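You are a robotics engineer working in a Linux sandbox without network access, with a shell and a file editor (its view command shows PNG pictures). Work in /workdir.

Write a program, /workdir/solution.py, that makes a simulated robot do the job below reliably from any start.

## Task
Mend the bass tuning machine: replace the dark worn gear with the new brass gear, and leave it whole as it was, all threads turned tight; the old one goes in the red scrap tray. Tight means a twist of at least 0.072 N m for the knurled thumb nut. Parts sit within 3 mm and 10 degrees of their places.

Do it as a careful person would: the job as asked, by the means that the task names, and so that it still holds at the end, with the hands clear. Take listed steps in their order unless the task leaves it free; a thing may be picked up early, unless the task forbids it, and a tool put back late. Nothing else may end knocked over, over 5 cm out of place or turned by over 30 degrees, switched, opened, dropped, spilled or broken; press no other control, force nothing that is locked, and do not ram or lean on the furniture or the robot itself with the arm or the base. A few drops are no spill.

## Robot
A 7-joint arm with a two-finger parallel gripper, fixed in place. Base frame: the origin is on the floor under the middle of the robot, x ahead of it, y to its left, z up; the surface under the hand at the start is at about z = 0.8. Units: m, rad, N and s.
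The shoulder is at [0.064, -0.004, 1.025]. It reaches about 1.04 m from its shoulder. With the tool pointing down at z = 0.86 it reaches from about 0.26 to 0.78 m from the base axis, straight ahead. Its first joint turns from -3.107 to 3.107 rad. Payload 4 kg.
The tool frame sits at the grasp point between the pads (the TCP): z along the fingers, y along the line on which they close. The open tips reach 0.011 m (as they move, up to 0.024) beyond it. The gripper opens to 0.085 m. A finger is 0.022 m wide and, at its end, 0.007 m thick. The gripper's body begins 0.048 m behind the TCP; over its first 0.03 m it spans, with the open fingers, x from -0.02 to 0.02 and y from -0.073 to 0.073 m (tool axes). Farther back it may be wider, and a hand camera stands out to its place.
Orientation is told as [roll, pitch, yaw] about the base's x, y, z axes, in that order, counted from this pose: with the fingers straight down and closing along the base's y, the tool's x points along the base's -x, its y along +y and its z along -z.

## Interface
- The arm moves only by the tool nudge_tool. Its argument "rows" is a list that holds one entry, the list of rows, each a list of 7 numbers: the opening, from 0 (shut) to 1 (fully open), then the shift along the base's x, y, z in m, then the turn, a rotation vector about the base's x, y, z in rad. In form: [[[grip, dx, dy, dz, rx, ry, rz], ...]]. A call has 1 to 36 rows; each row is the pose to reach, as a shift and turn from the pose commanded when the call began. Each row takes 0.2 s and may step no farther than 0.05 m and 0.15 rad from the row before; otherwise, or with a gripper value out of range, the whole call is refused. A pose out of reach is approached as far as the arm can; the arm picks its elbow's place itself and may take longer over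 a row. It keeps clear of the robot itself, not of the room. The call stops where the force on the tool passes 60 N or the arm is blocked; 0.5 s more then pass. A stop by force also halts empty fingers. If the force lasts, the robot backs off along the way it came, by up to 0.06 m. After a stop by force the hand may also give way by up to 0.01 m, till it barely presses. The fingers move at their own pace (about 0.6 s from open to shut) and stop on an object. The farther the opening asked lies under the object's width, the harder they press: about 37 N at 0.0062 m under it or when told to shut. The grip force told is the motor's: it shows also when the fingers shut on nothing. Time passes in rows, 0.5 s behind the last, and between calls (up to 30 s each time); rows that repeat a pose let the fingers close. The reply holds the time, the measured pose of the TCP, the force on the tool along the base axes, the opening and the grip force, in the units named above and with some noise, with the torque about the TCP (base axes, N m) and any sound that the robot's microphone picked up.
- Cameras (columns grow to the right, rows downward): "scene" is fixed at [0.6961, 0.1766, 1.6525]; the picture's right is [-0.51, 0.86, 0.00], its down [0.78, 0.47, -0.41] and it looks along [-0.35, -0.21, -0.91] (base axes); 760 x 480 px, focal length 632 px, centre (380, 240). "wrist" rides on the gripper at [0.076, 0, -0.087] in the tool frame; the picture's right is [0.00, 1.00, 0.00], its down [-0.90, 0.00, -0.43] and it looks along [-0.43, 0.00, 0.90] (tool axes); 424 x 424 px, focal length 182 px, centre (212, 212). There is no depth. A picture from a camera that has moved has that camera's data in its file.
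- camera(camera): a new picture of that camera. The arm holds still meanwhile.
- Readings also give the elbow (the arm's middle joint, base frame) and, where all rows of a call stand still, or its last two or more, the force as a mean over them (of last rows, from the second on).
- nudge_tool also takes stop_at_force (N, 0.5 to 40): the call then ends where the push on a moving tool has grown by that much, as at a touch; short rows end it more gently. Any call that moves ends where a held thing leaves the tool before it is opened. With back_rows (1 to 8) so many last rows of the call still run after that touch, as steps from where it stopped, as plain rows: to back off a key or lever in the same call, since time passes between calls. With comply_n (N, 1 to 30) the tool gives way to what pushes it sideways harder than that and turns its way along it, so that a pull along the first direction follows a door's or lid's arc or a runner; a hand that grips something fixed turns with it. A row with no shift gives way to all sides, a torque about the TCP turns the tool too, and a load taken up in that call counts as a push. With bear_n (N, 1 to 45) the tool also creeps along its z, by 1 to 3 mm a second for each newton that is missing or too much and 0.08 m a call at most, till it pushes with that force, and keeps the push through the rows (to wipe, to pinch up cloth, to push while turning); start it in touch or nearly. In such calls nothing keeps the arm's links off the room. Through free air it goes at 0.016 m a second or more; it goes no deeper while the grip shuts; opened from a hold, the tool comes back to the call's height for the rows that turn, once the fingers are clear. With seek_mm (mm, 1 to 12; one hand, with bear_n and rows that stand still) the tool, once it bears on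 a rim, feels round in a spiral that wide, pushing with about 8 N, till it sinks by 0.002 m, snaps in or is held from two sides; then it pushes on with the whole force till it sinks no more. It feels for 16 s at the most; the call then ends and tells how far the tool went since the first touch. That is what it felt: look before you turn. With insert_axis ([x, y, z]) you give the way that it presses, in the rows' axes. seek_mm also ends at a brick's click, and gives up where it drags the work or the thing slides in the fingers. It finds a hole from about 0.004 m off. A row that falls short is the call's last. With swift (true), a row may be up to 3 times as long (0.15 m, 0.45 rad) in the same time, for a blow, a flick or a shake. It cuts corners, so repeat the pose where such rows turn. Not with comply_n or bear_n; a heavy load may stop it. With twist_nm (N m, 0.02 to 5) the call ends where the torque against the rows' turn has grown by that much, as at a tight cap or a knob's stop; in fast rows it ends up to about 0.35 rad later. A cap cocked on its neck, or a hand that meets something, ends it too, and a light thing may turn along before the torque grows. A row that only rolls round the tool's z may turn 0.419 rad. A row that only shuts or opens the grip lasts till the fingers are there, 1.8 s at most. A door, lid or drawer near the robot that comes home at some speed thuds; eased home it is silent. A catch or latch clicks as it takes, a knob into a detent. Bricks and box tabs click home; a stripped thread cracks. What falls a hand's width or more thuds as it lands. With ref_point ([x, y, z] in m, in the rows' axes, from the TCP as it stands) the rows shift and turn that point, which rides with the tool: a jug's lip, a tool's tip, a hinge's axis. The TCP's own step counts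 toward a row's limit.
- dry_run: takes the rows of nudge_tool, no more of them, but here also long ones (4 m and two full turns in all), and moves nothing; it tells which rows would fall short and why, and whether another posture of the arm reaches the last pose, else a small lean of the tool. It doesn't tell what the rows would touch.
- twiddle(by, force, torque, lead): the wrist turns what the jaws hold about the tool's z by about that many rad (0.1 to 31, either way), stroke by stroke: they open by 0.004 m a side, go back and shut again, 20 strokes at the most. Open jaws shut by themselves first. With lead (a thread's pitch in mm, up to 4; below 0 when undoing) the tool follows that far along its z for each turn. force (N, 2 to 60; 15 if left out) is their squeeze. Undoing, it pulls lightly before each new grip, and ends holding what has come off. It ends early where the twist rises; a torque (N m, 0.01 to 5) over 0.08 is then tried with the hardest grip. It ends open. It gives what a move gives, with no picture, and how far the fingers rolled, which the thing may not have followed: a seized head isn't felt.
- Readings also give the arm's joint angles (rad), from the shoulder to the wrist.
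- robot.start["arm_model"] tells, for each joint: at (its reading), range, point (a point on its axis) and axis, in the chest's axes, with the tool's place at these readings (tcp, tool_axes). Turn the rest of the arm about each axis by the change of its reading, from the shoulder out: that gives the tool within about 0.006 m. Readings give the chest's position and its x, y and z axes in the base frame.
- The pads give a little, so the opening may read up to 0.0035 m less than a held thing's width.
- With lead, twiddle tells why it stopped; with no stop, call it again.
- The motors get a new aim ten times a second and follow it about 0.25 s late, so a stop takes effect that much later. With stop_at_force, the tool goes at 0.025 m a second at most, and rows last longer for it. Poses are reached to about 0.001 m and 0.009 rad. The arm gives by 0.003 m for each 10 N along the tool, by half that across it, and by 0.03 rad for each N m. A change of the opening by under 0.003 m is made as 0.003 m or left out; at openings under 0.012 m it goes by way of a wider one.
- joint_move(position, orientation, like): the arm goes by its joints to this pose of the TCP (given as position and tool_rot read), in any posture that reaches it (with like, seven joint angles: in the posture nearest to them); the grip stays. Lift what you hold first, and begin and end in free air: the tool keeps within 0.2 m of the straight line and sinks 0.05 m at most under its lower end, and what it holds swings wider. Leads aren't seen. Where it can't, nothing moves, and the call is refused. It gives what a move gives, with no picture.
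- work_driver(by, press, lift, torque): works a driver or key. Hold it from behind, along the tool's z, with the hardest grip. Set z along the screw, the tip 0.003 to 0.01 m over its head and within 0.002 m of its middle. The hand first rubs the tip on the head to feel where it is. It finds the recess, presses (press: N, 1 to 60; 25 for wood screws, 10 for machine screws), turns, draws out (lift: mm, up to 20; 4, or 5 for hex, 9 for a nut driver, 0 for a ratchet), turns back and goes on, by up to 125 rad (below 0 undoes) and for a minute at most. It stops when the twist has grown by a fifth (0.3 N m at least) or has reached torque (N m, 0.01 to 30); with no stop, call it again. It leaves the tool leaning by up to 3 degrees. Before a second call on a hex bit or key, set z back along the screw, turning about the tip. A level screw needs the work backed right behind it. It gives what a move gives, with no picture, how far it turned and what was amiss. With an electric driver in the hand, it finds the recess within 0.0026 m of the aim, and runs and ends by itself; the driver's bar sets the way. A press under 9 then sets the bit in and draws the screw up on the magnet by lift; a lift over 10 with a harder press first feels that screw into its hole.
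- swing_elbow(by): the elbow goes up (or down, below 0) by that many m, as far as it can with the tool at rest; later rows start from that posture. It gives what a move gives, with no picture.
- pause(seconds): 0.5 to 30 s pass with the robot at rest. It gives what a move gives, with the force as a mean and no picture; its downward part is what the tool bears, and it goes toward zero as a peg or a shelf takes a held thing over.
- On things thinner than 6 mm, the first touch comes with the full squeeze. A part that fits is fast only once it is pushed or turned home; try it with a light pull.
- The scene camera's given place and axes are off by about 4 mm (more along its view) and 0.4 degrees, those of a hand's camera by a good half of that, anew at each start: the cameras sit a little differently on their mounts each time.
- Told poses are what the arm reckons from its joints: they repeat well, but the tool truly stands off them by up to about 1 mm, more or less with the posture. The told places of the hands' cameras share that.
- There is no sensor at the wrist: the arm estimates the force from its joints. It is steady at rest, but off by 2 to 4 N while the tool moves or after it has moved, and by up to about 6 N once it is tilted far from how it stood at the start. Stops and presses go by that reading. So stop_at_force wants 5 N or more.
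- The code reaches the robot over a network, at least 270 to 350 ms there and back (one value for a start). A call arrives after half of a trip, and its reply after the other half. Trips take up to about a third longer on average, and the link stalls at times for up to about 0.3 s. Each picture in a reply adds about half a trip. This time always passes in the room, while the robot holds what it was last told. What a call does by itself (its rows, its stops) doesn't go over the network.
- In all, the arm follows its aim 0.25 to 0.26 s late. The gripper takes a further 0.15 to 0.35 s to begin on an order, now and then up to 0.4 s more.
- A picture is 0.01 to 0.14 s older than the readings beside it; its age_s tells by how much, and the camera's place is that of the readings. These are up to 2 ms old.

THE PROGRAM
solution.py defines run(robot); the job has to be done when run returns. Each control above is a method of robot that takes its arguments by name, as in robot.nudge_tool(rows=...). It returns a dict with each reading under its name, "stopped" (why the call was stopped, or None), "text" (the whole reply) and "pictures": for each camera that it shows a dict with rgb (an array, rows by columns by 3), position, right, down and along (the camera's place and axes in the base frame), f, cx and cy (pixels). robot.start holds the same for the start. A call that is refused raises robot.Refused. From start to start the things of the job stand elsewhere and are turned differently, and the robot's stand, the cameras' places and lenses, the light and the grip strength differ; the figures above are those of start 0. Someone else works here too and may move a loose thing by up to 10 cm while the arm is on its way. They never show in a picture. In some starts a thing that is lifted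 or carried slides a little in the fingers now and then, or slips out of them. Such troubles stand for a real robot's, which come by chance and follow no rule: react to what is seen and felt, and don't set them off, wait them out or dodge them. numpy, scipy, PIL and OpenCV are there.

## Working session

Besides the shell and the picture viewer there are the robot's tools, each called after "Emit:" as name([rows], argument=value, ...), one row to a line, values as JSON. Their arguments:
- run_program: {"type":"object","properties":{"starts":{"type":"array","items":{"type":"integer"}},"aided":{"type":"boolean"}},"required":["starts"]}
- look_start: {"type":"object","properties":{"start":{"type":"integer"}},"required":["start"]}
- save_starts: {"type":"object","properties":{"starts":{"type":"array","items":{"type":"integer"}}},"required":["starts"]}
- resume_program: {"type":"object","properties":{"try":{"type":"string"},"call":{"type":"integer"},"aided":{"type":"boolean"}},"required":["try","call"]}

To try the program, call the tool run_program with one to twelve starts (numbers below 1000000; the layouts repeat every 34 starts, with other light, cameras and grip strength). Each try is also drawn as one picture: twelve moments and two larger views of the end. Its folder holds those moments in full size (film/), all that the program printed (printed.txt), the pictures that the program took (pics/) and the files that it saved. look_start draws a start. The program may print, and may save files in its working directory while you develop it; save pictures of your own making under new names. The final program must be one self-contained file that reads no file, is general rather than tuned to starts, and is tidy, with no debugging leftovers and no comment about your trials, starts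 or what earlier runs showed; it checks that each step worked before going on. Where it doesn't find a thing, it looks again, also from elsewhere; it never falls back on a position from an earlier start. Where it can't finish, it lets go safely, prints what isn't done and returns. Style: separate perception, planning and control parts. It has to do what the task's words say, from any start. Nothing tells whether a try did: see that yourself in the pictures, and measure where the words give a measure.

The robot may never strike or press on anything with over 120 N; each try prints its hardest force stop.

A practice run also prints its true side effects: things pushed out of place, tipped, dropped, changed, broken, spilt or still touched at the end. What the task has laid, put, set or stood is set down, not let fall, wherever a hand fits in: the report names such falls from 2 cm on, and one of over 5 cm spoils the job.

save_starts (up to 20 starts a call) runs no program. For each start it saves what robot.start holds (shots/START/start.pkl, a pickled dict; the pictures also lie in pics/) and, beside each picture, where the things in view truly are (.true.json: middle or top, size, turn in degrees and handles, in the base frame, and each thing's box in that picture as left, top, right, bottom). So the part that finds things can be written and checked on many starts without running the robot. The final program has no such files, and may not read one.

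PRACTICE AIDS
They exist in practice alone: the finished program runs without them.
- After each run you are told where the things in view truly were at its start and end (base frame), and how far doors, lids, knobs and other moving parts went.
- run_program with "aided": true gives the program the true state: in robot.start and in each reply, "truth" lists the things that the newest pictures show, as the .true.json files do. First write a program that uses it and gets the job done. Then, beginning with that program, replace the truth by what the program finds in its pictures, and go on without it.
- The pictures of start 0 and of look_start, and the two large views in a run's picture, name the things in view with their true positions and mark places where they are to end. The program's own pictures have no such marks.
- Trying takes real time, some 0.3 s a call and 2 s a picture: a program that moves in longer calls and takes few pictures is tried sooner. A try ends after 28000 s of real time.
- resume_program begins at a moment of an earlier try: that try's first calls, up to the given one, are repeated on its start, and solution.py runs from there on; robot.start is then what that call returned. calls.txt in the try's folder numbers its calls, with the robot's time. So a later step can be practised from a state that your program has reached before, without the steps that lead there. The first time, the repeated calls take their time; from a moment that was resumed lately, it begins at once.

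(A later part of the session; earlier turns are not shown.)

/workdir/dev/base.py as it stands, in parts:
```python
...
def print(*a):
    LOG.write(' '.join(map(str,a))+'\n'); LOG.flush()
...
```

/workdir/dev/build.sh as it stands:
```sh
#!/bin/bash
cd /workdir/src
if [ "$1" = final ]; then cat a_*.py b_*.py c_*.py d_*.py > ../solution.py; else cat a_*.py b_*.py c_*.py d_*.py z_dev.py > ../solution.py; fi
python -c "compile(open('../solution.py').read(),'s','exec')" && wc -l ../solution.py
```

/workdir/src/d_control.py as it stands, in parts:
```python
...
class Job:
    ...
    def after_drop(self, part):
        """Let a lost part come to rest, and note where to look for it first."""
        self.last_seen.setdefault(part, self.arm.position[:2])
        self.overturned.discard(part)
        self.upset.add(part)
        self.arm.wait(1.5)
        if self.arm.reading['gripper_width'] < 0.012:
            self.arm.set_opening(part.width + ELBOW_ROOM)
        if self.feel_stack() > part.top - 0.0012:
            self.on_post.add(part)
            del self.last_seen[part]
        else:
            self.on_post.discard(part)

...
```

Emit:
run_program(starts=[100,101,102,103,104,105,106,107,108,109,110,111])

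```text
start 100: the program ran to its end; ended at 729 s after 177 calls; force stops 0; side effects: none; picture: runs/032_start100/film.png
truly, at the start (base frame, m): new brass gear middle [0.659, -0.237, 0.805], turned 175.0 degrees; white thrust washer middle [0.665, -0.13, 0.856], turned -90.0 degrees; knurled thumb nut middle [0.665, -0.13, 0.864], turned -90.0 degrees; dark worn gear middle [0.665, -0.13, 0.848], turned -90.0 degrees; scrap top [0.701, 0.018, 0.804], turned -93.0 degrees
truly, at the end (base frame, m): new brass gear middle [0.665, -0.13, 0.848], turned -91.0 degrees; white thrust washer middle [0.665, -0.13, 0.856], turned -79.0 degrees; knurled thumb nut middle [0.665, -0.13, 0.864], turned 25.0 degrees; dark worn gear middle [0.7, 0.018, 0.808], turned -90.0 degrees; scrap top [0.701, 0.018, 0.804], turned -93.0 degrees; third tuning peg middle [0.748, -0.033, 0.833], turned to -0.0 degrees (shut 0.0, open 360.0); red scrap tray middle [0.701, 0.018, 0.81], turned -93.0 degrees; second tuning peg middle [0.748, 0.001, 0.833], turned to -0.0 degrees (shut 0.0, open 360.0); first tuning peg middle [0.748, 0.035, 0.833], turned to -0.0 degrees (shut 0.0, open 360.0); black test probe middle [0.795, -0.17, 0.806], turned -90.0 degrees; fifth string post middle [0.821, 0.001, 0.857], turned to 0.0 degrees (shut 0.0, open 360.0); red test probe middle [0.795, -0.25, 0.806], turned -90.0 degrees; nine volt battery middle [0.748, -0.35, 0.808], turned 180.0 degrees; sixth tuning peg middle [0.852, -0.033, 0.833], turned to 0.0 degrees (shut 0.0, open 360.0)
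truly, parts that move: third tuning peg turns from 0 (shut) to 360 (open) degrees: -0 at the start, -0 to -0 on the way, -0 at the end; second tuning peg turns from 0 (shut) to 360 (open) degrees: -0 at the start, -0 to -0 on the way, -0 at the end; fifth string post turns from 0 (shut) to 360 (open) degrees: 0 at the start, 0 to 0 on the way, 0 at the end; first tuning peg turns from 0 (shut) to 360 (open) degrees: -0 at the start, -0 to -0 on the way, -0 at the end; sixth tuning peg turns from 0 (shut) to 360 (open) degrees: 0 at the start, 0 to 0 on the way, 0 at the end; first string post turns from 0 (shut) to 360 (open) degrees: -0 at the start, -0 to -0 on the way, -0 at the end; sixth string post turns from 0 (shut) to 360 (open) degrees: 0 at the start, 0 to 0 on the way, 0 at the end; fifth tuning peg turns from 0 (shut) to 360 (open) degrees: 0 at the start, 0 to 0 on the way, 0 at the end
Done: the brass gear is in, the nut is tight and the worn gear lies in the tray.

start 101: the program ran to its end; ended at 805 s after 218 calls; force stops 0; side effects: none; picture: runs/032_start101/film.png
truly, at the start (base frame, m): new brass gear middle [0.498, -0.288, 0.805], turned 149.0 degrees; knurled thumb nut middle [0.665, -0.13, 0.864], turned -90.0 degrees; dark worn gear middle [0.665, -0.13, 0.848], turned -90.0 degrees; scrap top [0.67, 0.156, 0.804], turned -56.0 degrees
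truly, at the end (base frame, m): new brass gear middle [0.665, -0.13, 0.848], turned 176.0 degrees; white thrust washer middle [0.665, -0.13, 0.856], turned -84.0 degrees; knurled thumb nut middle [0.665, -0.13, 0.864], turned -22.0 degrees; dark worn gear middle [0.671, 0.156, 0.808], turned -90.0 degrees; scrap top [0.67, 0.156, 0.804], turned -56.0 degrees; third tuning peg middle [0.748, -0.033, 0.833], turned to -0.0 degrees (shut 0.0, open 360.0); second tuning peg middle [0.748, 0.001, 0.833], turned to -0.0 degrees (shut 0.0, open 360.0); first tuning peg middle [0.748, 0.035, 0.833], turned to -0.0 degrees (shut 0.0, open 360.0); black test probe middle [0.795, -0.17, 0.806], turned -90.0 degrees; red test probe middle [0.795, -0.25, 0.806], turned -90.0 degrees; nine volt battery middle [0.748, -0.35, 0.808], turned 180.0 degrees; red scrap tray middle [0.67, 0.156, 0.81], turned -56.0 degrees; cork-faced neck rest middle [0.8, 0.15, 0.818], turned -90.0 degrees
truly, parts that move: third tuning peg turns from 0 (shut) to 360 (open) degrees: -0 at the start, -0 to -0 on the way, -0 at the end; second tuning peg turns from 0 (shut) to 360 (open) degrees: -0 at the start, -0 to -0 on the way, -0 at the end; first tuning peg turns from 0 (shut) to 360 (open) degrees: -0 at the start, -0 to -0 on the way, -0 at the end; first string post turns from 0 (shut) to 360 (open) degrees: -0 at the start, -0 to -0 on the way, -0 at the end; sixth string post turns from 0 (shut) to 360 (open) degrees: 0 at the start, 0 to 0 on the way, 0 at the end; sixth tuning peg turns from 0 (shut) to 360 (open) degrees: 0 at the start, 0 to 0 on the way, 0 at the end; fifth tuning peg turns from 0 (shut) to 360 (open) degrees: 0 at the start, 0 to 0 on the way, 0 at the end
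Done: the brass gear is in, the nut is tight and the worn gear lies in the tray.

start 102: the program ran to its end; ended at 720 s after 178 calls; force stops 0; side effects: none; picture: runs/032_start102/film.png
truly, at the start (base frame, m): new brass gear middle [0.499, -0.084, 0.805], turned 79.0 degrees; white thrust washer middle [0.565, -0.03, 0.856], turned -90.0 degrees; knurled thumb nut middle [0.565, -0.03, 0.864], turned -90.0 degrees; dark worn gear middle [0.565, -0.03, 0.848], turned -90.0 degrees; scrap top [0.572, 0.146, 0.804], turned -122.0 degrees; nine volt battery middle [0.648, -0.25, 0.808], turned 180.0 degrees; white index card middle [0.63, -0.39, 0.8], turned -90.0 degrees
truly, at the end (base frame, m): new brass gear middle [0.565, -0.03, 0.848], turned 88.0 degrees; white thrust washer middle [0.565, -0.031, 0.856], turned -84.0 degrees; knurled thumb nut middle [0.565, -0.03, 0.864], turned 68.0 degrees; dark worn gear middle [0.571, 0.143, 0.808], turned -90.0 degrees; scrap top [0.572, 0.146, 0.804], turned -122.0 degrees; third tuning peg middle [0.648, 0.067, 0.833], turned to -0.0 degrees (shut 0.0, open 360.0); red scrap tray middle [0.572, 0.146, 0.81], turned -122.0 degrees; second tuning peg middle [0.648, 0.101, 0.833], turned to -0.0 degrees (shut 0.0, open 360.0); first tuning peg middle [0.648, 0.135, 0.833], turned to -0.0 degrees (shut 0.0, open 360.0); black test probe middle [0.695, -0.07, 0.806], turned -90.0 degrees; red test probe middle [0.695, -0.15, 0.806], turned -90.0 degrees; sixth tuning peg middle [0.752, 0.067, 0.833], turned to 0.0 degrees (shut 0.0, open 360.0); fifth tuning peg middle [0.752, 0.101, 0.833], turned to 0.0 degrees (shut 0.0, open 360.0); fourth tuning peg middle [0.752, 0.135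, 0.833], turned to 0.0 degrees (shut 0.0, open 360.0); cork-faced neck rest middle [0.7, 0.25, 0.818], turned -90.0 degrees
truly, parts that move: third tuning peg turns from 0 (shut) to 360 (open) degrees: -0 at the start, -0 to -0 on the way, -0 at the end; second tuning peg turns from 0 (shut) to 360 (open) degrees: -0 at the start, -0 to -0 on the way, -0 at the end; first tuning peg turns from 0 (shut) to 360 (open) degrees: -0 at the start, -0 to -0 on the way, -0 at the end; sixth tuning peg turns from 0 (shut) to 360 (open) degrees: 0 at the start, 0 to 0 on the way, 0 at the end; fifth tuning peg turns from 0 (shut) to 360 (open) degrees: 0 at the start, 0 to 0 on the way, 0 at the end; fourth tuning peg turns from 0 (shut) to 360 (open) degrees: 0 at the start, 0 to 0 on the way, 0 at the end; third string post turns from 0 (shut) to 360 (open) degrees: -0 at the start, -0 to -0 on the way, -0 at the end; sixth string post turns from 0 (shut) to 360 (open) degrees: 0 at the start, 0 to 0 on the way, 0 at the end
Done: the brass gear is in, the nut is tight and the worn gear lies in the tray.

start 103: the program ran to its end; ended at 759 s after 191 calls; force stops 0; side effects: none; picture: runs/032_start103/film.png
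truly, at the start (base frame, m): new brass gear middle [0.611, -0.179, 0.805], turned -172.0 degrees; white thrust washer middle [0.615, -0.08, 0.856], turned -90.0 degrees; knurled thumb nut middle [0.615, -0.08, 0.864], turned -90.0 degrees; dark worn gear middle [0.615, -0.08, 0.848], turned -90.0 degrees; scrap top [0.478, -0.061, 0.804], turned 78.0 degrees; red scrap tray middle [0.478, -0.061, 0.81], turned 78.0 degrees; first tuning peg middle [0.698, 0.085, 0.833], turned to -0.0 degrees (shut 0.0, open 360.0); second tuning peg middle [0.698, 0.051, 0.833], turned to -0.0 degrees (shut 0.0, open 360.0)
truly, at the end (base frame, m): new brass gear middle [0.615, -0.08, 0.848], turned -90.0 degrees; white thrust washer middle [0.615, -0.08, 0.856], turned -96.0 degrees; knurled thumb nut middle [0.615, -0.08, 0.864], turned 40.0 degrees; dark worn gear middle [0.479, -0.062, 0.808], turned -90.0 degrees; scrap top [0.478, -0.061, 0.804], turned 78.0 degrees; red scrap tray middle [0.478, -0.061, 0.81], turned 78.0 degrees; third tuning peg middle [0.698, 0.017, 0.833], turned to -0.0 degrees (shut 0.0, open 360.0); second tuning peg middle [0.698, 0.051, 0.833], turned to -0.0 degrees (shut 0.0, open 360.0); first tuning peg middle [0.698, 0.085, 0.833], turned to -0.0 degrees (shut 0.0, open 360.0); black test probe middle [0.745, -0.12, 0.806], turned -90.0 degrees; sixth tuning peg middle [0.802, 0.017, 0.833], turned to 0.0 degrees (shut 0.0, open 360.0); fifth tuning peg middle [0.802, 0.051, 0.833], turned to 0.0 degrees (shut 0.0, open 360.0); fourth tuning peg middle [0.802, 0.085, 0.833], turned to 0.0 degrees (shut 0.0, open 360.0); cork-faced neck rest middle [0.75, 0.2, 0.818], turned -90.0 degrees
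truly, parts that move: first tuning peg turns from 0 (shut) to 360 (open) degrees: -0 at the start, -0 to -0 on the way, -0 at the end; second tuning peg turns from 0 (shut) to 360 (open) degrees: -0 at the start, -0 to -0 on the way, -0 at the end; third tuning peg turns from 0 (shut) to 360 (open) degrees: -0 at the start, -0 to -0 on the way, -0 at the end; sixth tuning peg turns from 0 (shut) to 360 (open) degrees: 0 at the start, 0 to 0 on the way, 0 at the end; fifth tuning peg turns from 0 (shut) to 360 (open) degrees: 0 at the start, 0 to 0 on the way, 0 at the end; fourth tuning peg turns from 0 (shut) to 360 (open) degrees: 0 at the start, 0 to 0 on the way, 0 at the end; third string post turns from 0 (shut) to 360 (open) degrees: -0 at the start, -0 to -0 on the way, -0 at the end; sixth string post turns from 0 (shut) to 360 (open) degrees: 0 at the start, 0 to 0 on the way, 0 at the end
Done: the brass gear is in, the nut is tight and the worn gear lies in the tray.

start 104: the program ran to its end; ended at 701 s after 168 calls; force stops 0; side effects: none; picture: runs/032_start104/film.png
truly, at the start (base frame, m): new brass gear middle [0.312, -0.448, 0.805], turned -62.0 degrees; knurled thumb nut middle [0.378, -0.491, 0.864], turned -135.0 degrees; dark worn gear middle [0.378, -0.491, 0.848], turned -135.0 degrees; scrap top [0.554, -0.437, 0.804], turned -171.0 degrees
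truly, at the end (base frame, m): new brass gear middle [0.378, -0.492, 0.848], turned -48.0 degrees; white thrust washer middle [0.378, -0.491, 0.856], turned -109.0 degrees; knurled thumb nut middle [0.378, -0.491, 0.864], turned -156.0 degrees; dark worn gear middle [0.522, -0.425, 0.808], turned -134.0 degrees; scrap top [0.554, -0.437, 0.804], turned -171.0 degrees; third tuning peg middle [0.506, -0.482, 0.833], turned to -0.0 degrees (shut 0.0, open 360.0); second tuning peg middle [0.53, -0.458, 0.833], turned to -0.0 degrees (shut 0.0, open 360.0); first tuning peg middle [0.554, -0.434, 0.833], turned to -0.0 degrees (shut 0.0, open 360.0); red scrap tray middle [0.554, -0.437, 0.81], turned -171.0 degrees; black test probe middle [0.442, -0.612, 0.806], turned -135.0 degrees; red test probe middle [0.386, -0.668, 0.806], turned -135.0 degrees; nine volt battery middle [0.282, -0.706, 0.808], turned 135.0 degrees; sixth tuning peg middle [0.579, -0.555, 0.833], turned to 0.0 degrees (shut 0.0, open 360.0); fifth tuning peg middle [0.603, -0.531, 0.833], turned to 0.0 degrees (shut 0.0, open 360.0); fourth tuning peg middle [0.627, -0.507, 0.833], turned to 0.0 degrees (shut 0.0, open 360.0); cork-faced neck rest middle [0.672, -0.389, 0.818], turned -135.0 degrees
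truly, parts that move: third tuning peg turns from 0 (shut) to 360 (open) degrees: -0 at the start, -0 to -0 on the way, -0 at the end; second tuning peg turns from 0 (shut) to 360 (open) degrees: -0 at the start, -0 to -0 on the way, -0 at the end; first tuning peg turns from 0 (shut) to 360 (open) degrees: -0 at the start, -0 to -0 on the way, -0 at the end; sixth tuning peg turns from 0 (shut) to 360 (open) degrees: 0 at the start, 0 to 0 on the way, 0 at the end; fifth tuning peg turns from 0 (shut) to 360 (open) degrees: 0 at the start, 0 to 0 on the way, 0 at the end; fourth tuning peg turns from 0 (shut) to 360 (open) degrees: 0 at the start, 0 to 0 on the way, 0 at the end; first string post turns from 0 (shut) to 360 (open) degrees: -0 at the start, -0 to -0 on the way, -0 at the end; sixth string post turns from 0 (shut) to 360 (open) degrees: 0 at the start, 0 to 0 on the way, 0 at the end
Done: the brass gear is in, the nut is tight and the worn gear lies in the tray.

start 105: the program ran to its end; ended at 698 s after 169 calls; force stops 0; side effects: none; picture: runs/032_start105/film.png
truly, at the start (base frame, m): new brass gear middle [0.464, -0.24, 0.805], turned -51.0 degrees; white thrust washer middle [0.565, -0.08, 0.856], turned -90.0 degrees; knurled thumb nut middle [0.565, -0.08, 0.864], turned -90.0 degrees; dark worn gear middle [0.565, -0.08, 0.848], turned -90.0 degrees; scrap top [0.568, 0.211, 0.804], turned -94.0 degrees; nine volt battery middle [0.648, -0.3, 0.808], turned 180.0 degrees; white index card middle [0.63, -0.44, 0.8], turned -90.0 degrees; red test probe middle [0.695, -0.2, 0.806], turned -90.0 degrees; cream spare pickup middle [0.74, -0.31, 0.807], turned -82.0 degrees; black test probe middle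 [0.695, -0.12, 0.806], turned -90.0 degrees; third tuning peg middle [0.648, 0.017, 0.833], turned to -0.0 degrees (shut 0.0, open 360.0)
truly, at the end (base frame, m): new brass gear middle [0.565, -0.08, 0.848], turned 0.0 degrees; white thrust washer middle [0.565, -0.08, 0.856], turned -89.0 degrees; knurled thumb nut middle [0.565, -0.08, 0.864], turned -154.0 degrees; dark worn gear middle [0.57, 0.222, 0.808], turned -90.0 degrees; scrap top [0.568, 0.211, 0.804], turned -94.0 degrees; third tuning peg middle [0.648, 0.017, 0.833], turned to -0.0 degrees (shut 0.0, open 360.0); second tuning peg middle [0.648, 0.051, 0.833], turned to -0.0 degrees (shut 0.0, open 360.0); first tuning peg middle [0.648, 0.085, 0.833], turned to -0.0 degrees (shut 0.0, open 360.0); black test probe middle [0.695, -0.12, 0.806], turned -90.0 degrees; red test probe middle [0.695, -0.2, 0.806], turned -90.0 degrees; nine volt battery middle [0.648, -0.3, 0.808], turned 180.0 degrees; red scrap tray middle [0.568, 0.211, 0.81], turned -94.0 degrees; sixth tuning peg middle [0.752, 0.017, 0.833], turned to 0.0 degrees (shut 0.0, open 360.0); fifth tuning peg middle [0.752, 0.051, 0.833], turned to 0.0 degrees (shut 0.0, open 360.0); fourth tuning peg middle [0.752, 0.085, 0.833], turned to 0.0 degrees (shut 0.0, open 360.0); cork-faced neck rest middle [0.7, 0.2, 0.818], turned -90.0 degrees
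truly, parts that move: third tuning peg turns from 0 (shut) to 360 (open) degrees: -0 at the start, -0 to -0 on the way, -0 at the end; second tuning peg turns from 0 (shut) to 360 (open) degrees: -0 at the start, -0 to -0 on the way, -0 at the end; first tuning peg turns from 0 (shut) to 360 (open) degrees: -0 at the start, -0 to -0 on the way, -0 at the end; sixth tuning peg turns from 0 (shut) to 360 (open) degrees: 0 at the start, 0 to 0 on the way, 0 at the end; fifth tuning peg turns from 0 (shut) to 360 (open) degrees: 0 at the start, 0 to 0 on the way, 0 at the end; fourth tuning peg turns from 0 (shut) to 360 (open) degrees: 0 at the start, 0 to 0 on the way, 0 at the end; first string post turns from 0 (shut) to 360 (open) degrees: -0 at the start, -0 to -0 on the way, -0 at the end; sixth string post turns from 0 (shut) to 360 (open) degrees: 0 at the start, 0 to 0 on the way, 0 at the end
Done: the brass gear is in, the nut is tight and the worn gear lies in the tray.

start 106: the program ran to its end; ended at 718 s after 166 calls; force stops 0; side effects: none; picture: runs/032_start106/film.png
truly, at the start (base frame, m): new brass gear middle [0.665, -0.245, 0.805], turned 84.0 degrees; white thrust washer middle [0.715, 0.02, 0.856], turned -90.0 degrees; knurled thumb nut middle [0.715, 0.02, 0.864], turned -90.0 degrees; dark worn gear middle [0.715, 0.02, 0.848], turned -90.0 degrees; scrap top [0.793, 0.174, 0.804], turned -103.0 degrees
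truly, at the end (base frame, m): new brass gear middle [0.715, 0.02, 0.848], turned 88.0 degrees; white thrust washer middle [0.715, 0.019, 0.856], turned -86.0 degrees; knurled thumb nut middle [0.715, 0.02, 0.864], turned -105.0 degrees; dark worn gear middle [0.772, 0.15, 0.808], turned -90.0 degrees; scrap top [0.793, 0.174, 0.804], turned -103.0 degrees; third tuning peg middle [0.798, 0.117, 0.833], turned to -0.0 degrees (shut 0.0, open 360.0); second tuning peg middle [0.798, 0.151, 0.833], turned to -0.0 degrees (shut 0.0, open 360.0); first tuning peg middle [0.798, 0.185, 0.833], turned to -0.0 degrees (shut 0.0, open 360.0); red scrap tray middle [0.793, 0.174, 0.81], turned -103.0 degrees; black test probe middle [0.845, -0.02, 0.806], turned -90.0 degrees; red test probe middle [0.845, -0.1, 0.806], turned -90.0 degrees; nine volt battery middle [0.798, -0.2, 0.808], turned 180.0 degrees; sixth tuning peg middle [0.902, 0.117, 0.833], turned to 0.0 degrees (shut 0.0, open 360.0); fifth tuning peg middle [0.902, 0.151, 0.833], turned to 0.0 degrees (shut 0.0, open 360.0); fourth tuning peg middle [0.902, 0.185, 0.833], turned to 0.0 degrees (shut 0.0, open 360.0); cork-faced neck rest middle [0.85, 0.3, 0.818], turned -90.0 degrees
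truly, parts that move: third tuning peg turns from 0 (shut) to 360 (open) degrees: -0 at the start, -0 to -0 on the way, -0 at the end; second tuning peg turns from 0 (shut) to 360 (open) degrees: -0 at the start, -0 to -0 on the way, -0 at the end; sixth tuning peg turns from 0 (shut) to 360 (open) degrees: 0 at the start, 0 to 0 on the way, 0 at the end; first tuning peg turns from 0 (shut) to 360 (open) degrees: -0 at the start, -0 to -0 on the way, -0 at the end; fifth tuning peg turns from 0 (shut) to 360 (open) degrees: 0 at the start, 0 to 0 on the way, 0 at the end; fourth tuning peg turns from 0 (shut) to 360 (open) degrees: 0 at the start, 0 to 0 on the way, 0 at the end; third string post turns from 0 (shut) to 360 (open) degrees: -0 at the start, -0 to -0 on the way, -0 at the end; second string post turns from 0 (shut) to 360 (open) degrees: -0 at the start, -0 to -0 on the way, -0 at the end
Done: the brass gear is in, the nut is tight and the worn gear lies in the tray.

start 107: the program ran to its end; ended at 796 s after 209 calls; force stops 0; side effects: none; picture: runs/032_start107/film.png
truly, at the start (base frame, m): new brass gear middle [0.622, -0.285, 0.805], turned 32.0 degrees; white thrust washer middle [0.715, -0.13, 0.856], turned -90.0 degrees; knurled thumb nut middle [0.715, -0.13, 0.864], turned -90.0 degrees; dark worn gear middle [0.715, -0.13, 0.848], turned -90.0 degrees; scrap top [0.708, 0.068, 0.804], turned -108.0 degrees
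truly, at the end (base frame, m): new brass gear middle [0.715, -0.13, 0.848], turned 90.0 degrees; white thrust washer middle [0.715, -0.13, 0.856], turned -54.0 degrees; knurled thumb nut middle [0.715, -0.13, 0.864], turned 14.0 degrees; dark worn gear middle [0.71, 0.07, 0.808], turned -90.0 degrees; scrap top [0.708, 0.068, 0.804], turned -108.0 degrees; third tuning peg middle [0.798, -0.033, 0.833], turned to -0.0 degrees (shut 0.0, open 360.0); red scrap tray middle [0.708, 0.068, 0.81], turned -108.0 degrees; second tuning peg middle [0.798, 0.001, 0.833], turned to -0.0 degrees (shut 0.0, open 360.0); first tuning peg middle [0.798, 0.035, 0.833], turned to -0.0 degrees (shut 0.0, open 360.0); black test probe middle [0.845, -0.17, 0.806], turned -90.0 degrees; red test probe middle [0.845, -0.25, 0.806], turned -90.0 degrees; nine volt battery middle [0.798, -0.35, 0.808], turned 180.0 degrees; sixth tuning peg middle [0.902, -0.033, 0.833], turned to 0.0 degrees (shut 0.0, open 360.0); fifth tuning peg middle [0.902, 0.001, 0.833], turned to 0.0 degrees (shut 0.0, open 360.0); fourth tuning peg middle [0.902, 0.035, 0.833], turned to 0.0 degrees (shut 0.0, open 360.0); cork-faced neck rest middle [0.85, 0.15, 0.818], turned -90.0 degrees
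truly, parts that move: third tuning peg turns from 0 (shut) to 360 (open) degrees: -0 at the start, -0 to -0 on the way, -0 at the end; second tuning peg turns from 0 (shut) to 360 (open) degrees: -0 at the start, -0 to -0 on the way, -0 at the end; first tuning peg turns from 0 (shut) to 360 (open) degrees: -0 at the start, -0 to -0 on the way, -0 at the end; sixth tuning peg turns from 0 (shut) to 360 (open) degrees: 0 at the start, 0 to 0 on the way, 0 at the end; fifth tuning peg turns from 0 (shut) to 360 (open) degrees: 0 at the start, 0 to 0 on the way, 0 at the end; fourth tuning peg turns from 0 (shut) to 360 (open) degrees: 0 at the start, 0 to 0 on the way, 0 at the end; first string post turns from 0 (shut) to 360 (open) degrees: -0 at the start, -0 to -0 on the way, -0 at the end; sixth string post turns from 0 (shut) to 360 (open) degrees: 0 at the start, 0 to 0 on the way, 0 at the end
Done: the brass gear is in, the nut is tight and the worn gear lies in the tray.

start 108: the program ran to its end; ended at 758 s after 187 calls; force stops 0; side effects: none; picture: runs/032_start108/film.png
truly, at the start (base frame, m): new brass gear middle [0.739, -0.255, 0.805], turned -97.0 degrees; white thrust washer middle [0.665, -0.08, 0.856], turned -90.0 degrees; knurled thumb nut middle [0.665, -0.08, 0.864], turned -90.0 degrees; dark worn gear middle [0.665, -0.08, 0.848], turned -90.0 degrees; scrap top [0.669, 0.192, 0.804], turned -99.0 degrees; nine volt battery middle [0.748, -0.3, 0.808], turned 180.0 degrees; white index card middle [0.73, -0.44, 0.8], turned -90.0 degrees
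truly, at the end (base frame, m): new brass gear middle [0.665, -0.081, 0.848], turned 90.0 degrees; white thrust washer middle [0.665, -0.08, 0.856], turned -89.0 degrees; knurled thumb nut middle [0.665, -0.08, 0.864], turned 23.0 degrees; dark worn gear middle [0.67, 0.193, 0.808], turned -90.0 degrees; scrap top [0.669, 0.192, 0.804], turned -99.0 degrees; third tuning peg middle [0.748, 0.017, 0.833], turned to -0.0 degrees (shut 0.0, open 360.0); second tuning peg middle [0.748, 0.051, 0.833], turned to -0.0 degrees (shut 0.0, open 360.0); first tuning peg middle [0.748, 0.085, 0.833], turned to -0.0 degrees (shut 0.0, open 360.0); red scrap tray middle [0.669, 0.192, 0.81], turned -99.0 degrees; nine volt battery middle [0.748, -0.3, 0.808], turned 180.0 degrees; sixth tuning peg middle [0.852, 0.017, 0.833], turned to 0.0 degrees (shut 0.0, open 360.0); fifth tuning peg middle [0.852, 0.051, 0.833], turned to 0.0 degrees (shut 0.0, open 360.0); fourth tuning peg middle [0.852, 0.085, 0.833], turned to 0.0 degrees (shut 0.0, open 360.0); cork-faced neck rest middle [0.8, 0.2, 0.818], turned -90.0 degrees
truly, parts that move: third tuning peg turns from 0 (shut) to 360 (open) degrees: -0 at the start, -0 to -0 on the way, -0 at the end; second tuning peg turns from 0 (shut) to 360 (open) degrees: -0 at the start, -0 to -0 on the way, -0 at the end; first tuning peg turns from 0 (shut) to 360 (open) degrees: -0 at the start, -0 to -0 on the way, -0 at the end; sixth tuning peg turns from 0 (shut) to 360 (open) degrees: 0 at the start, 0 to 0 on the way, 0 at the end; fifth tuning peg turns from 0 (shut) to 360 (open) degrees: 0 at the start, 0 to 0 on the way, 0 at the end; fourth tuning peg turns from 0 (shut) to 360 (open) degrees: 0 at the start, 0 to 0 on the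 way, 0 at the end; third string post turns from 0 (shut) to 360 (open) degrees: -0 at the start, -0 to -0 on the way, -0 at the end; sixth string post turns from 0 (shut) to 360 (open) degrees: 0 at the start, 0 to 0 on the way, 0 at the end
Done: the brass gear is in, the nut is tight and the worn gear lies in the tray.

start 109: the program ran to its end; ended at 734 s after 169 calls; force stops 0; side effects: none; picture: runs/032_start109/film.png
truly, at the start (base frame, m): new brass gear middle [0.533, -0.15, 0.805], turned -61.0 degrees; white thrust washer middle [0.665, -0.13, 0.856], turned -90.0 degrees; knurled thumb nut middle [0.665, -0.13, 0.864], turned -90.0 degrees; dark worn gear middle [0.665, -0.13, 0.848], turned -90.0 degrees; scrap top [0.706, 0.049, 0.804], turned -96.0 degrees; red scrap tray middle [0.706, 0.049, 0.81], turned -96.0 degrees; first tuning peg middle [0.748, 0.035, 0.833], turned to -0.0 degrees (shut 0.0, open 360.0)
truly, at the end (base frame, m): new brass gear middle [0.665, -0.13, 0.848], turned -4.0 degrees; white thrust washer middle [0.665, -0.13, 0.856], turned -68.0 degrees; knurled thumb nut middle [0.665, -0.13, 0.864], turned -98.0 degrees; dark worn gear middle [0.702, 0.035, 0.808], turned -89.0 degrees; scrap top [0.706, 0.049, 0.804], turned -96.0 degrees; third tuning peg middle [0.748, -0.033, 0.833], turned to -0.0 degrees (shut 0.0, open 360.0); second tuning peg middle [0.748, 0.001, 0.833], turned to -0.0 degrees (shut 0.0, open 360.0); red scrap tray middle [0.706, 0.049, 0.81], turned -96.0 degrees; first tuning peg middle [0.748, 0.035, 0.833], turned to -0.0 degrees (shut 0.0, open 360.0); red test probe middle [0.795, -0.25, 0.806], turned -90.0 degrees; nine volt battery middle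 [0.748, -0.35, 0.808], turned 180.0 degrees; sixth tuning peg middle [0.852, -0.033, 0.833], turned to 0.0 degrees (shut 0.0, open 360.0); fifth tuning peg middle [0.852, 0.001, 0.833], turned to 0.0 degrees (shut 0.0, open 360.0); fourth tuning peg middle [0.852, 0.035, 0.833], turned to 0.0 degrees (shut 0.0, open 360.0); cork-faced neck rest middle [0.8, 0.15, 0.818], turned -90.0 degrees
truly, parts that move: first tuning peg turns from 0 (shut) to 360 (open) degrees: -0 at the start, -0 to -0 on the way, -0 at the end; third tuning peg turns from 0 (shut) to 360 (open) degrees: -0 at the start, -0 to -0 on the way, -0 at the end; second tuning peg turns from 0 (shut) to 360 (open) degrees: -0 at the start, -0 to -0 on the way, -0 at the end; sixth tuning peg turns from 0 (shut) to 360 (open) degrees: 0 at the start, 0 to 0 on the way, 0 at the end; fifth tuning peg turns from 0 (shut) to 360 (open) degrees: 0 at the start, 0 to 0 on the way, 0 at the end; fourth tuning peg turns from 0 (shut) to 360 (open) degrees: 0 at the start, 0 to 0 on the way, 0 at the end; first string post turns from 0 (shut) to 360 (open) degrees: -0 at the start, -0 to -0 on the way, -0 at the end; sixth string post turns from 0 (shut) to 360 (open) degrees: 0 at the start, 0 to 0 on the way, 0 at the end
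Done: the brass gear is in, the nut is tight and the worn gear lies in the tray.

start 110: the program ran to its end; ended at 718 s after 167 calls; force stops 0; side effects: none; picture: runs/032_start110/film.png
truly, at the start (base frame, m): new brass gear middle [0.555, -0.119, 0.805], turned -30.0 degrees; white thrust washer middle [0.665, -0.08, 0.856], turned -90.0 degrees; knurled thumb nut middle [0.665, -0.08, 0.864], turned -90.0 degrees; dark worn gear middle [0.665, -0.08, 0.848], turned -90.0 degrees; scrap top [0.677, 0.195, 0.804], turned -79.0 degrees; third tuning peg middle [0.748, 0.017, 0.833], turned to -0.0 degrees (shut 0.0, open 360.0); second tuning peg middle [0.748, 0.051, 0.833], turned to -0.0 degrees (shut 0.0, open 360.0); first tuning peg middle [0.748, 0.085, 0.833], turned to -0.0 degrees (shut 0.0, open 360.0); black test probe middle [0.795, -0.12, 0.806], turned -90.0 degrees; nine volt battery middle [0.748, -0.3, 0.808], turned -180.0 degrees
truly, at the end (base frame, m): new brass gear middle [0.665, -0.08, 0.848], turned -2.0 degrees; white thrust washer middle [0.665, -0.081, 0.856], turned -97.0 degrees; knurled thumb nut middle [0.665, -0.08, 0.864], turned -114.0 degrees; dark worn gear middle [0.675, 0.202, 0.808], turned -90.0 degrees; scrap top [0.677, 0.195, 0.804], turned -79.0 degrees; third tuning peg middle [0.748, 0.017, 0.833], turned to -0.0 degrees (shut 0.0, open 360.0); second tuning peg middle [0.748, 0.051, 0.833], turned to -0.0 degrees (shut 0.0, open 360.0); first tuning peg middle [0.748, 0.085, 0.833], turned to -0.0 degrees (shut 0.0, open 360.0); black test probe middle [0.795, -0.12, 0.806], turned -90.0 degrees; red test probe middle [0.795, -0.2, 0.806], turned -90.0 degrees; red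 scrap tray middle [0.677, 0.195, 0.81], turned -79.0 degrees; nine volt battery middle [0.748, -0.3, 0.808], turned -180.0 degrees; sixth tuning peg middle [0.852, 0.017, 0.833], turned to 0.0 degrees (shut 0.0, open 360.0); fifth tuning peg middle [0.852, 0.051, 0.833], turned to 0.0 degrees (shut 0.0, open 360.0); fourth tuning peg middle [0.852, 0.085, 0.833], turned to 0.0 degrees (shut 0.0, open 360.0); cork-faced neck rest middle [0.8, 0.2, 0.818], turned -90.0 degrees
truly, parts that move: third tuning peg turns from 0 (shut) to 360 (open) degrees: -0 at the start, -0 to -0 on the way, -0 at the end; second tuning peg turns from 0 (shut) to 360 (open) degrees: -0 at the start, -0 to -0 on the way, -0 at the end; first tuning peg turns from 0 (shut) to 360 (open) degrees: -0 at the start, -0 to -0 on the way, -0 at the end; sixth tuning peg turns from 0 (shut) to 360 (open) degrees: 0 at the start, 0 to 0 on the way, 0 at the end; fifth tuning peg turns from 0 (shut) to 360 (open) degrees: 0 at the start, 0 to 0 on the way, 0 at the end; fourth tuning peg turns from 0 (shut) to 360 (open) degrees: 0 at the start, 0 to 0 on the way, 0 at the end; third string post turns from 0 (shut) to 360 (open) degrees: -0 at the start, -0 to -0 on the way, -0 at the end; sixth string post turns from 0 (shut) to 360 (open) degrees: 0 at the start, 0 to 0 on the way, 0 at the end
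Done: the brass gear is in, the nut is tight and the worn gear lies in the tray.

start 111: the program ran to its end; ended at 786 s after 203 calls; force stops 0; side effects: none; picture: runs/032_start111/film.png
truly, at the start (base frame, m): new brass gear middle [0.636, -0.105, 0.805], turned -130.0 degrees; white thrust washer middle [0.665, 0.02, 0.856], turned -90.0 degrees; knurled thumb nut middle [0.665, 0.02, 0.864], turned -90.0 degrees; dark worn gear middle [0.665, 0.02, 0.848], turned -90.0 degrees; scrap top [0.714, 0.163, 0.804], turned -59.0 degrees; red scrap tray middle [0.714, 0.163, 0.81], turned -59.0 degrees; second tuning peg middle [0.748, 0.151, 0.833], turned to -0.0 degrees (shut 0.0, open 360.0); third tuning peg middle [0.748, 0.117, 0.833], turned to -0.0 degrees (shut 0.0, open 360.0); first tuning peg middle [0.748, 0.185, 0.833], turned to -0.0 degrees (shut 0.0, open 360.0); second string post middle [0.779, 0.151, 0.857], turned to -0.0 degrees (shut 0.0, open 360.0)
truly, at the end (base frame, m): new brass gear middle [0.665, 0.02, 0.848], turned 176.0 degrees; white thrust washer middle [0.665, 0.02, 0.856], turned -45.0 degrees; knurled thumb nut middle [0.665, 0.02, 0.864], turned -122.0 degrees; dark worn gear middle [0.703, 0.176, 0.808], turned -90.0 degrees; scrap top [0.714, 0.163, 0.804], turned -59.0 degrees; third tuning peg middle [0.748, 0.117, 0.833], turned to -0.0 degrees (shut 0.0, open 360.0); red scrap tray middle [0.714, 0.163, 0.81], turned -59.0 degrees; second tuning peg middle [0.748, 0.151, 0.833], turned to -0.0 degrees (shut 0.0, open 360.0); second string post middle [0.779, 0.151, 0.857], turned to -0.0 degrees (shut 0.0, open 360.0); first tuning peg middle [0.748, 0.185, 0.833], turned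 to -0.0 degrees (shut 0.0, open 360.0); black test probe middle [0.795, -0.02, 0.806], turned -90.0 degrees; red test probe middle [0.795, -0.1, 0.806], turned -90.0 degrees; fourth string post middle [0.821, 0.185, 0.857], turned to 0.0 degrees (shut 0.0, open 360.0); nine volt battery middle [0.748, -0.2, 0.808], turned 180.0 degrees; sixth tuning peg middle [0.852, 0.117, 0.833], turned to 0.0 degrees (shut 0.0, open 360.0); fifth tuning peg middle [0.852, 0.151, 0.833], turned to 0.0 degrees (shut 0.0, open 360.0)
truly, parts that move: second tuning peg turns from 0 (shut) to 360 (open) degrees: -0 at the start, -0 to -0 on the way, -0 at the end; third tuning peg turns from 0 (shut) to 360 (open) degrees: -0 at the start, -0 to -0 on the way, -0 at the end; first tuning peg turns from 0 (shut) to 360 (open) degrees: -0 at the start, -0 to -0 on the way, -0 at the end; second string post turns from 0 (shut) to 360 (open) degrees: -0 at the start, -0 to -0 on the way, -0 at the end; sixth tuning peg turns from 0 (shut) to 360 (open) degrees: 0 at the start, 0 to 0 on the way, 0 at the end; fourth string post turns from 0 (shut) to 360 (open) degrees: 0 at the start, 0 to 0 on the way, 0 at the end; fifth tuning peg turns from 0 (shut) to 360 (open) degrees: 0 at the start, 0 to 0 on the way, 0 at the end; fourth tuning peg turns from 0 (shut) to 360 (open) degrees: 0 at the start, 0 to 0 on the way, 0 at the end
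Done: the brass gear is in, the nut is tight and the worn gear lies in the tray.
```

View /workdir/runs/032_start101/film.png

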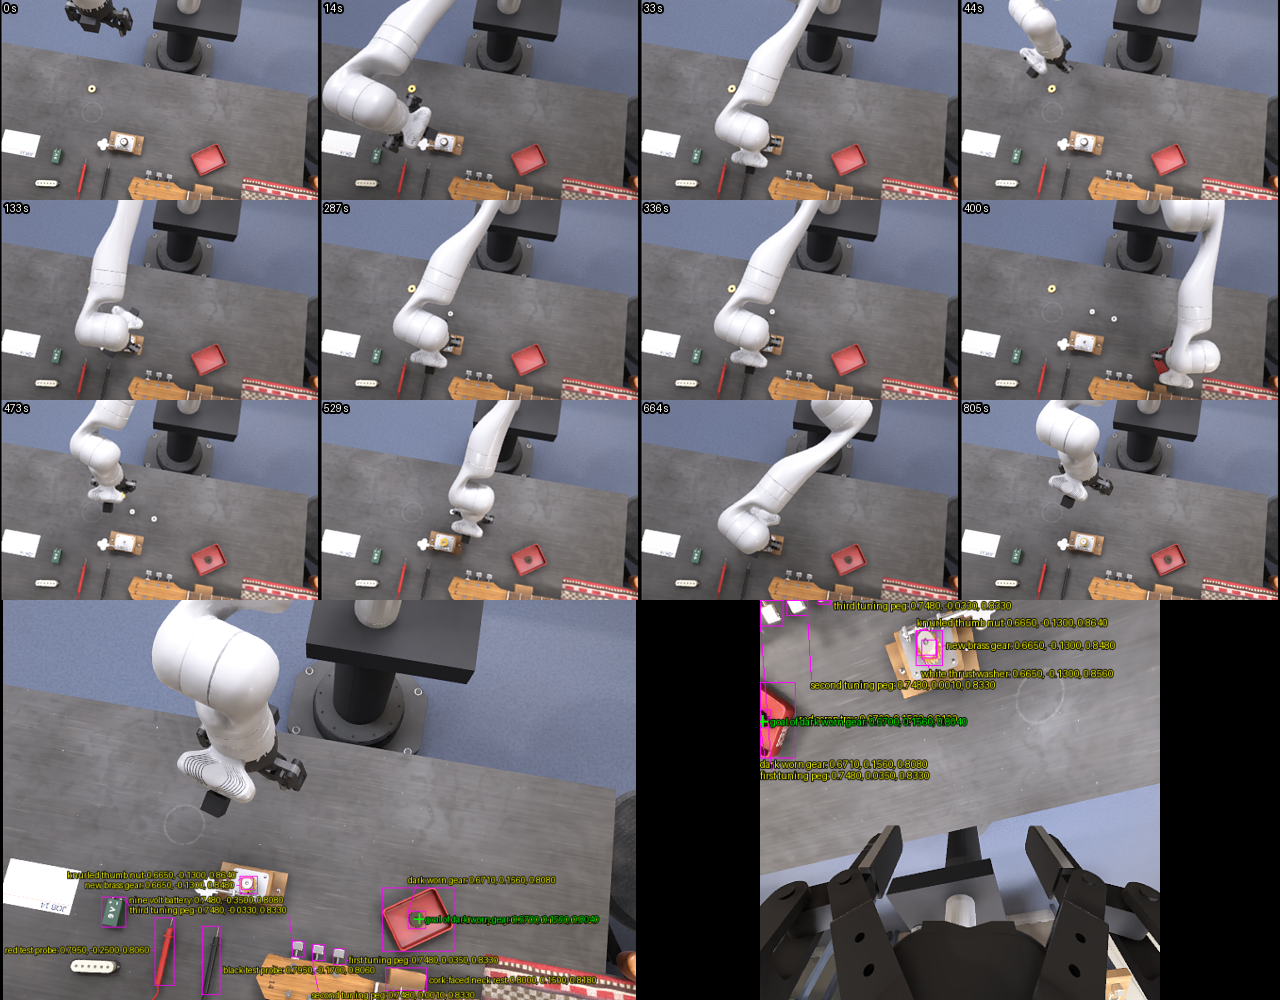

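View /workdir/runs/032_start106/film.png

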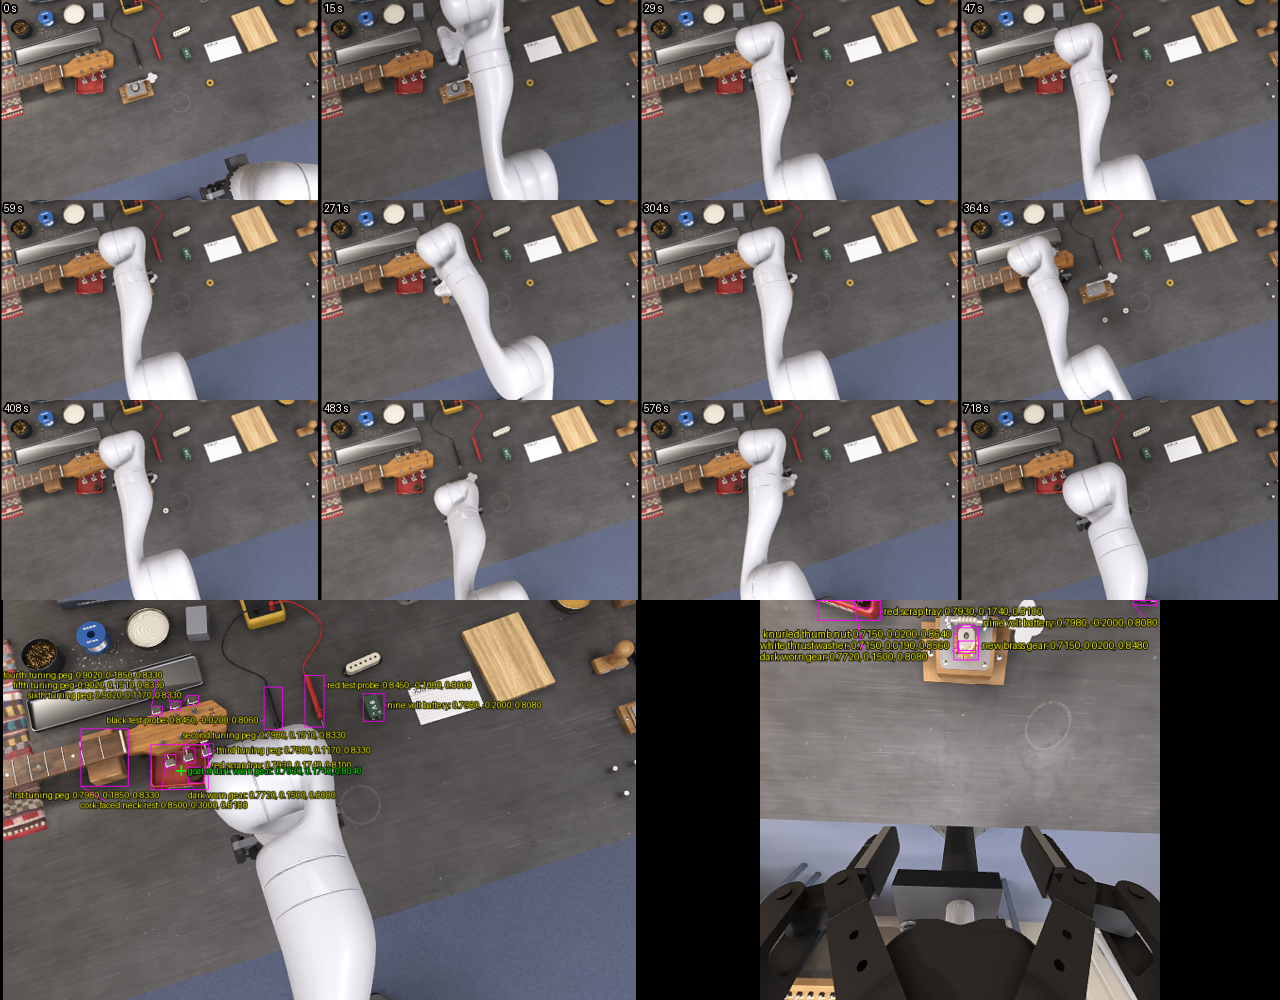

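```bash
cd /workdir/runs; ls 032_start101; sed -n 1,12p 032_start101/calls.txt | cut -c1-260; tail -12 032_start101/calls.txt | cut -c1-300
```

```text
calls.txt
film
film.png
pics
printed.txt
solution.py
1 8.1 s joint_move
2 8.5 s camera
3 13.9 s nudge_tool
4 15.6 s nudge_tool
5 15.9 s camera
6 19.4 s nudge_tool
7 19.7 s camera
8 23.1 s nudge_tool
9 23.4 s camera
10 27.6 s nudge_tool
11 30.1 s nudge_tool
12 32.6 s nudge_tool
207 735.4 s twiddle
208 736.5 s nudge_tool
209 777.1 s twiddle
210 778.1 s nudge_tool
211 789.5 s twiddle
212 791.2 s nudge_tool
213 795.4 s nudge_tool
214 797.5 s nudge_tool
215 799.9 s nudge_tool
216 801.4 s nudge_tool
217 802.9 s nudge_tool
218 805.1 s nudge_tool
```

```bash
cd /workdir/runs; for d in 032_*; do echo $d $(grep -c pause $d/calls.txt) $(grep pause $d/calls.txt | awk '{print "#"$1"@"$2}'); done; cd ../dev; for p in 026 027 028 029 031; do python slips.py $p; done 2>&1 | cut -c1-200 | head -70
```

```text
032_start100 0
032_start101 2 #34@279.8 #114@436.7
032_start102 0
032_start103 0
032_start104 0
032_start105 0
032_start106 0
032_start107 1 #34@277.9
032_start108 0
032_start109 0
032_start110 0
032_start111 1 #55@318.9
027_start14 #75 inj tak old at [ 58 135  75] lands [ 71 143  18] -152/90 feel 0.0441 looks 1 picks 0 FAIL
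027_start2 #36 REAL tak nut at [-186    0  106] lands [-179    0    5] -161/0 feel 0.0592 looks 1 picks 1 
027_start2 #95 inj tak old at [ 55 151  76] lands [ 56 154   8] -134/0 feel 0.0443 looks 1 picks 1 FAIL
027_start20 #73 inj tak old at [-15 290  74] lands [-15 289   8] -77/0 feel 0.0442 looks 2 picks 2 
027_start7 #73 inj tak old at [ 36 173  75] lands [ 36 173   8] -91/0 feel 0.0443 looks 2 picks 2 
028_start40 #96 REAL fit new at [-120   55  106] lands [-134   42    4] -39/180 feel 0.0443 looks 1 picks 1 
028_start44 #140 REAL fit washer at [-99 -81 106] lands [-102  -83    3] -44/180 feel 0.0532 looks 2 picks 2 
028_start45 #69 REAL dis old at [  0   0 105] lands [-74 180  93] -44/0 feel 0.0533 looks 0 picks 0 
029_start47 #34 REAL tak nut at [-185    0  105] lands [-154   11    5] -6/180 feel 0.0593 looks 1 picks 1 
029_start47 #196 REAL fit nut at [-150   14   48] lands [-159  -10    8] 89/90 feel 0.0592 looks 2 picks 2 
029_start48 #33 REAL tak nut at [-91   3 106] lands [-78   4   5] 164/0 feel 0.0592 looks 1 picks 1 
029_start48 #71 REAL tak washer at [-125    2  105] lands [-72   1   3] -24/0 feel 0.0534 looks 1 picks 1 
029_start50 #121 REAL fit washer at [-40  -1 105] lands [-65 -37   3] -86/0 feel 0.0533 looks 1 picks 1 
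029_start52 #144 REAL fit nut at [-111    0  105] lands [-37 -13  10] -103/126 feel 0.0596 looks 1 picks 1 FAIL
031_start58 #54 REAL tak washer at [-131  -51  105] lands [-164  -16    3] -17/0 feel 0.0532 looks 1 picks 1 
031_start63 #70 REAL dis old at [-22 199 110] lands [ -7 145   5] -72/0 feel 0.0443 looks 2 picks 2 
031_start65 #144 REAL fit nut at [-40   0 106] lands [-52  -1   5] -67/0 feel 0.0591 looks 1 picks 1 
031_start66 #36 REAL tak nut at [-111    0  105] lands [-147    1    5] -133/0 feel 0.0593 looks 2 picks 2 
```

```bash
cd /workdir/dev; for p in 01 020 021 022 023 024 025; do python slips.py $p; done 2>&1 | cut -c1-160 > /tmp/sl.txt; wc -l /tmp/sl.txt; python - <<'EOF'
import re
n=0
for l in open('/tmp/sl.txt'):
    m=re.search(r'at \[\s*(-?\d+)\s+(-?\d+)\s+(-?\d+)\] lands \[\s*(-?\d+)\s+(-?\d+)\s+(-?\d+)\]',l)
    if not m: continue
    a=list(map(int,m.groups()))
    if abs(a[3])<45 and abs(a[4])<70: print(l.rstrip())
    n+=1
print(n)
EOF
```

```text
66 /tmp/sl.txt
024_start24 #178 inj fit washer at [ 1  0 98] lands [ 0  0 56] -57/0 feel 0.0594 looks 0 picks 0
024_start28 #93 inj tak old at [ 0  0 97] lands [-12  55  13] -91/0 feel 0.0528 looks 0 picks 0
024_start28 #111 inj tak old at [-22  85 110] lands [-12  55  13] -91/0 feel 0.0441 looks 1 picks 0 FAIL
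025_start1 #183 inj fit new at [  0   1 102] lands [-1  0 48] 179/180 feel 0.0532 looks 0 picks 0
025_start10 #229 inj fit washer at [  1   0 100] lands [ 0  0 56] -25/0 feel 0.0594 looks 0 picks 0
025_start11 #33 inj tak nut at [-36  -1 105] lands [-40  -5   7] -3/24 feel 0.0594 looks 6 picks 6 FAIL
025_start4 #150 inj fit new at [  1   0 101] lands [ 0  1 49] 90/0 feel 0.0532 looks 0 picks 0
025_start5 #51 inj tak washer at [  0   0 101] lands [-42  37   3] 51/180 feel 0.0594 looks 0 picks 0
025_start5 #69 inj tak washer at [-38  -2 105] lands [-42  37   3] 51/180 feel 0.0533 looks 1 picks 1
025_start5 #146 inj tak old at [ -7  27 106] lands [ 0 22 47] -90/0 feel 0.0513 looks 0 picks 0 FAIL
025_start6 #184 inj fit new at [ 0  0 93] lands [ 0  0 49] 89/0 feel 0.0531 looks 0 picks 0
025_start6 #214 inj fit washer at [ 0  0 98] lands [ 0  0 56] -60/0 feel 0.0594 looks 0 picks 0
64
```

```bash
cd /workdir; python - <<'EOF'
p='src/d_control.py'; s=open(p).read()
a='''        """Let a lost part come to rest, and note where to look for it first."""
'''
assert s.count(a)==1
s=s.replace(a,a+'''        print(f'The {part.name} got away; finding it again.')
''')
open(p,'w').write(s)
EOF
dev/build.sh final; awk 'length>100' solution.py; python -m pyflakes solution.py 2>&1 | head; grep -n "#" solution.py | grep -v "# ====\|# ----" | cut -c1-150; md5sum solution.py
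```

```text
1418 ../solution.py
python3.13: No module named pyflakes
24:# Shapes of the things and of the robot
31:    radius: float       # half-way up the teeth or the knurl
32:    bore: float         # half the width of the hole
34:    seat: float         # height of its underside over the bench when it is fitted
35:    width: float        # what the jaws read when they hold it
50:BASE = (0.0324, 0.0586, 0.006)      # the machine's wooden foot: half u, half v, height
51:BLOCK = (0.0277, 0.035, 0.040)      # the wooden block on it
52:PLATE = (0.023, 0.030, 0.043)       # the steel plate on the block
53:KEY = (0.0195, -0.068, 0.050)       # middle of the clover key: u, v, height
56:Box = namedtuple('Box', 'u v z')    # each a pair: from, to
60:    Box((0.013, 0.026), (-0.055, 0.026), (0.0, 0.054)),             # the worm
61:    Box((0.0, 0.039), (-0.074, -0.054), (0.038, KEY[2])),           # the key's side leaves
62:    Box((0.0105, 0.0285), (-0.086, -0.068), (0.038, KEY[2])),       # the key's end leaf
63:    Box((-0.010, 0.010), (-0.010, 0.010), (0.0, NUT.top))]          # the post with its stack
66:WRIST_REACH = 0.722                 # from the shoulder
67:HAND_LENGTH = 0.31                  # from the wrist to the TCP
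69:TIP_REACH = 0.0237                  # how far the nearly shut finger tips reach past the TCP
114:# Perception
163:            self.unhidden[int(self.middle[1] + 0.05 * self.focal):] = 0     # the fingers' rows
331:    support: float          # the height of what it rests on
333:    turn: float = 0.0       # of a square bore; on its rim, the way that its underside faces
511:# Planning
514:TIP_GAP = 0.0015                    # finger tips end this far over a held part's underside
515:GRIP_HEIGHT = TIP_REACH + TIP_GAP   # so the TCP stands this far over that underside
516:ELBOW_ROOM = 0.011                  # how much wider than a part the jaws open to take it
517:TRAVEL = 0.105                      # TCP height over the bench at which a held part clears all
614:    end_tilt: float         # the tilt at which to set the part down again
615:    true_to_post: bool      # the part can go from this grip straight onto the post
721:# Control
725:THREAD_LEAD = THREAD_PITCH_MM / 1000 / (2 * np.pi)      # per rad
726:THREAD_TURN = 40.0      # from the thread's start to the seat
727:START_TURN = 2.4        # how far the nut is turned on before the fingers first let go
728:TIGHT_NM = 0.17         # well over the 0.072 N m asked for, well under what harms the thread
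794:            # Rows count from the commanded pose, which isn't told: track it through the readings.
885:        self.overview = None            # the picture in which the machine was first spotted
886:        self.tray = None                # where the tray was last seen
887:        self.last_seen = {}             # part -> where it last lay off the post
889:        self.upset = set()              # parts that fell or were tipped: they may be on their rims
890:        self.overturned = set()         # parts that were felt to be upside down
1260:                return      # it fell into a corner of the tray where no hand fits
1303:                    if unseen_before:       # so it is hard to see, rather than shifted
1352:        if self.arm.z < home + 0.0005:        # upside down, it slides past the thread
152c3c53c8aa88cac61f68e75cf525cb  solution.py
```

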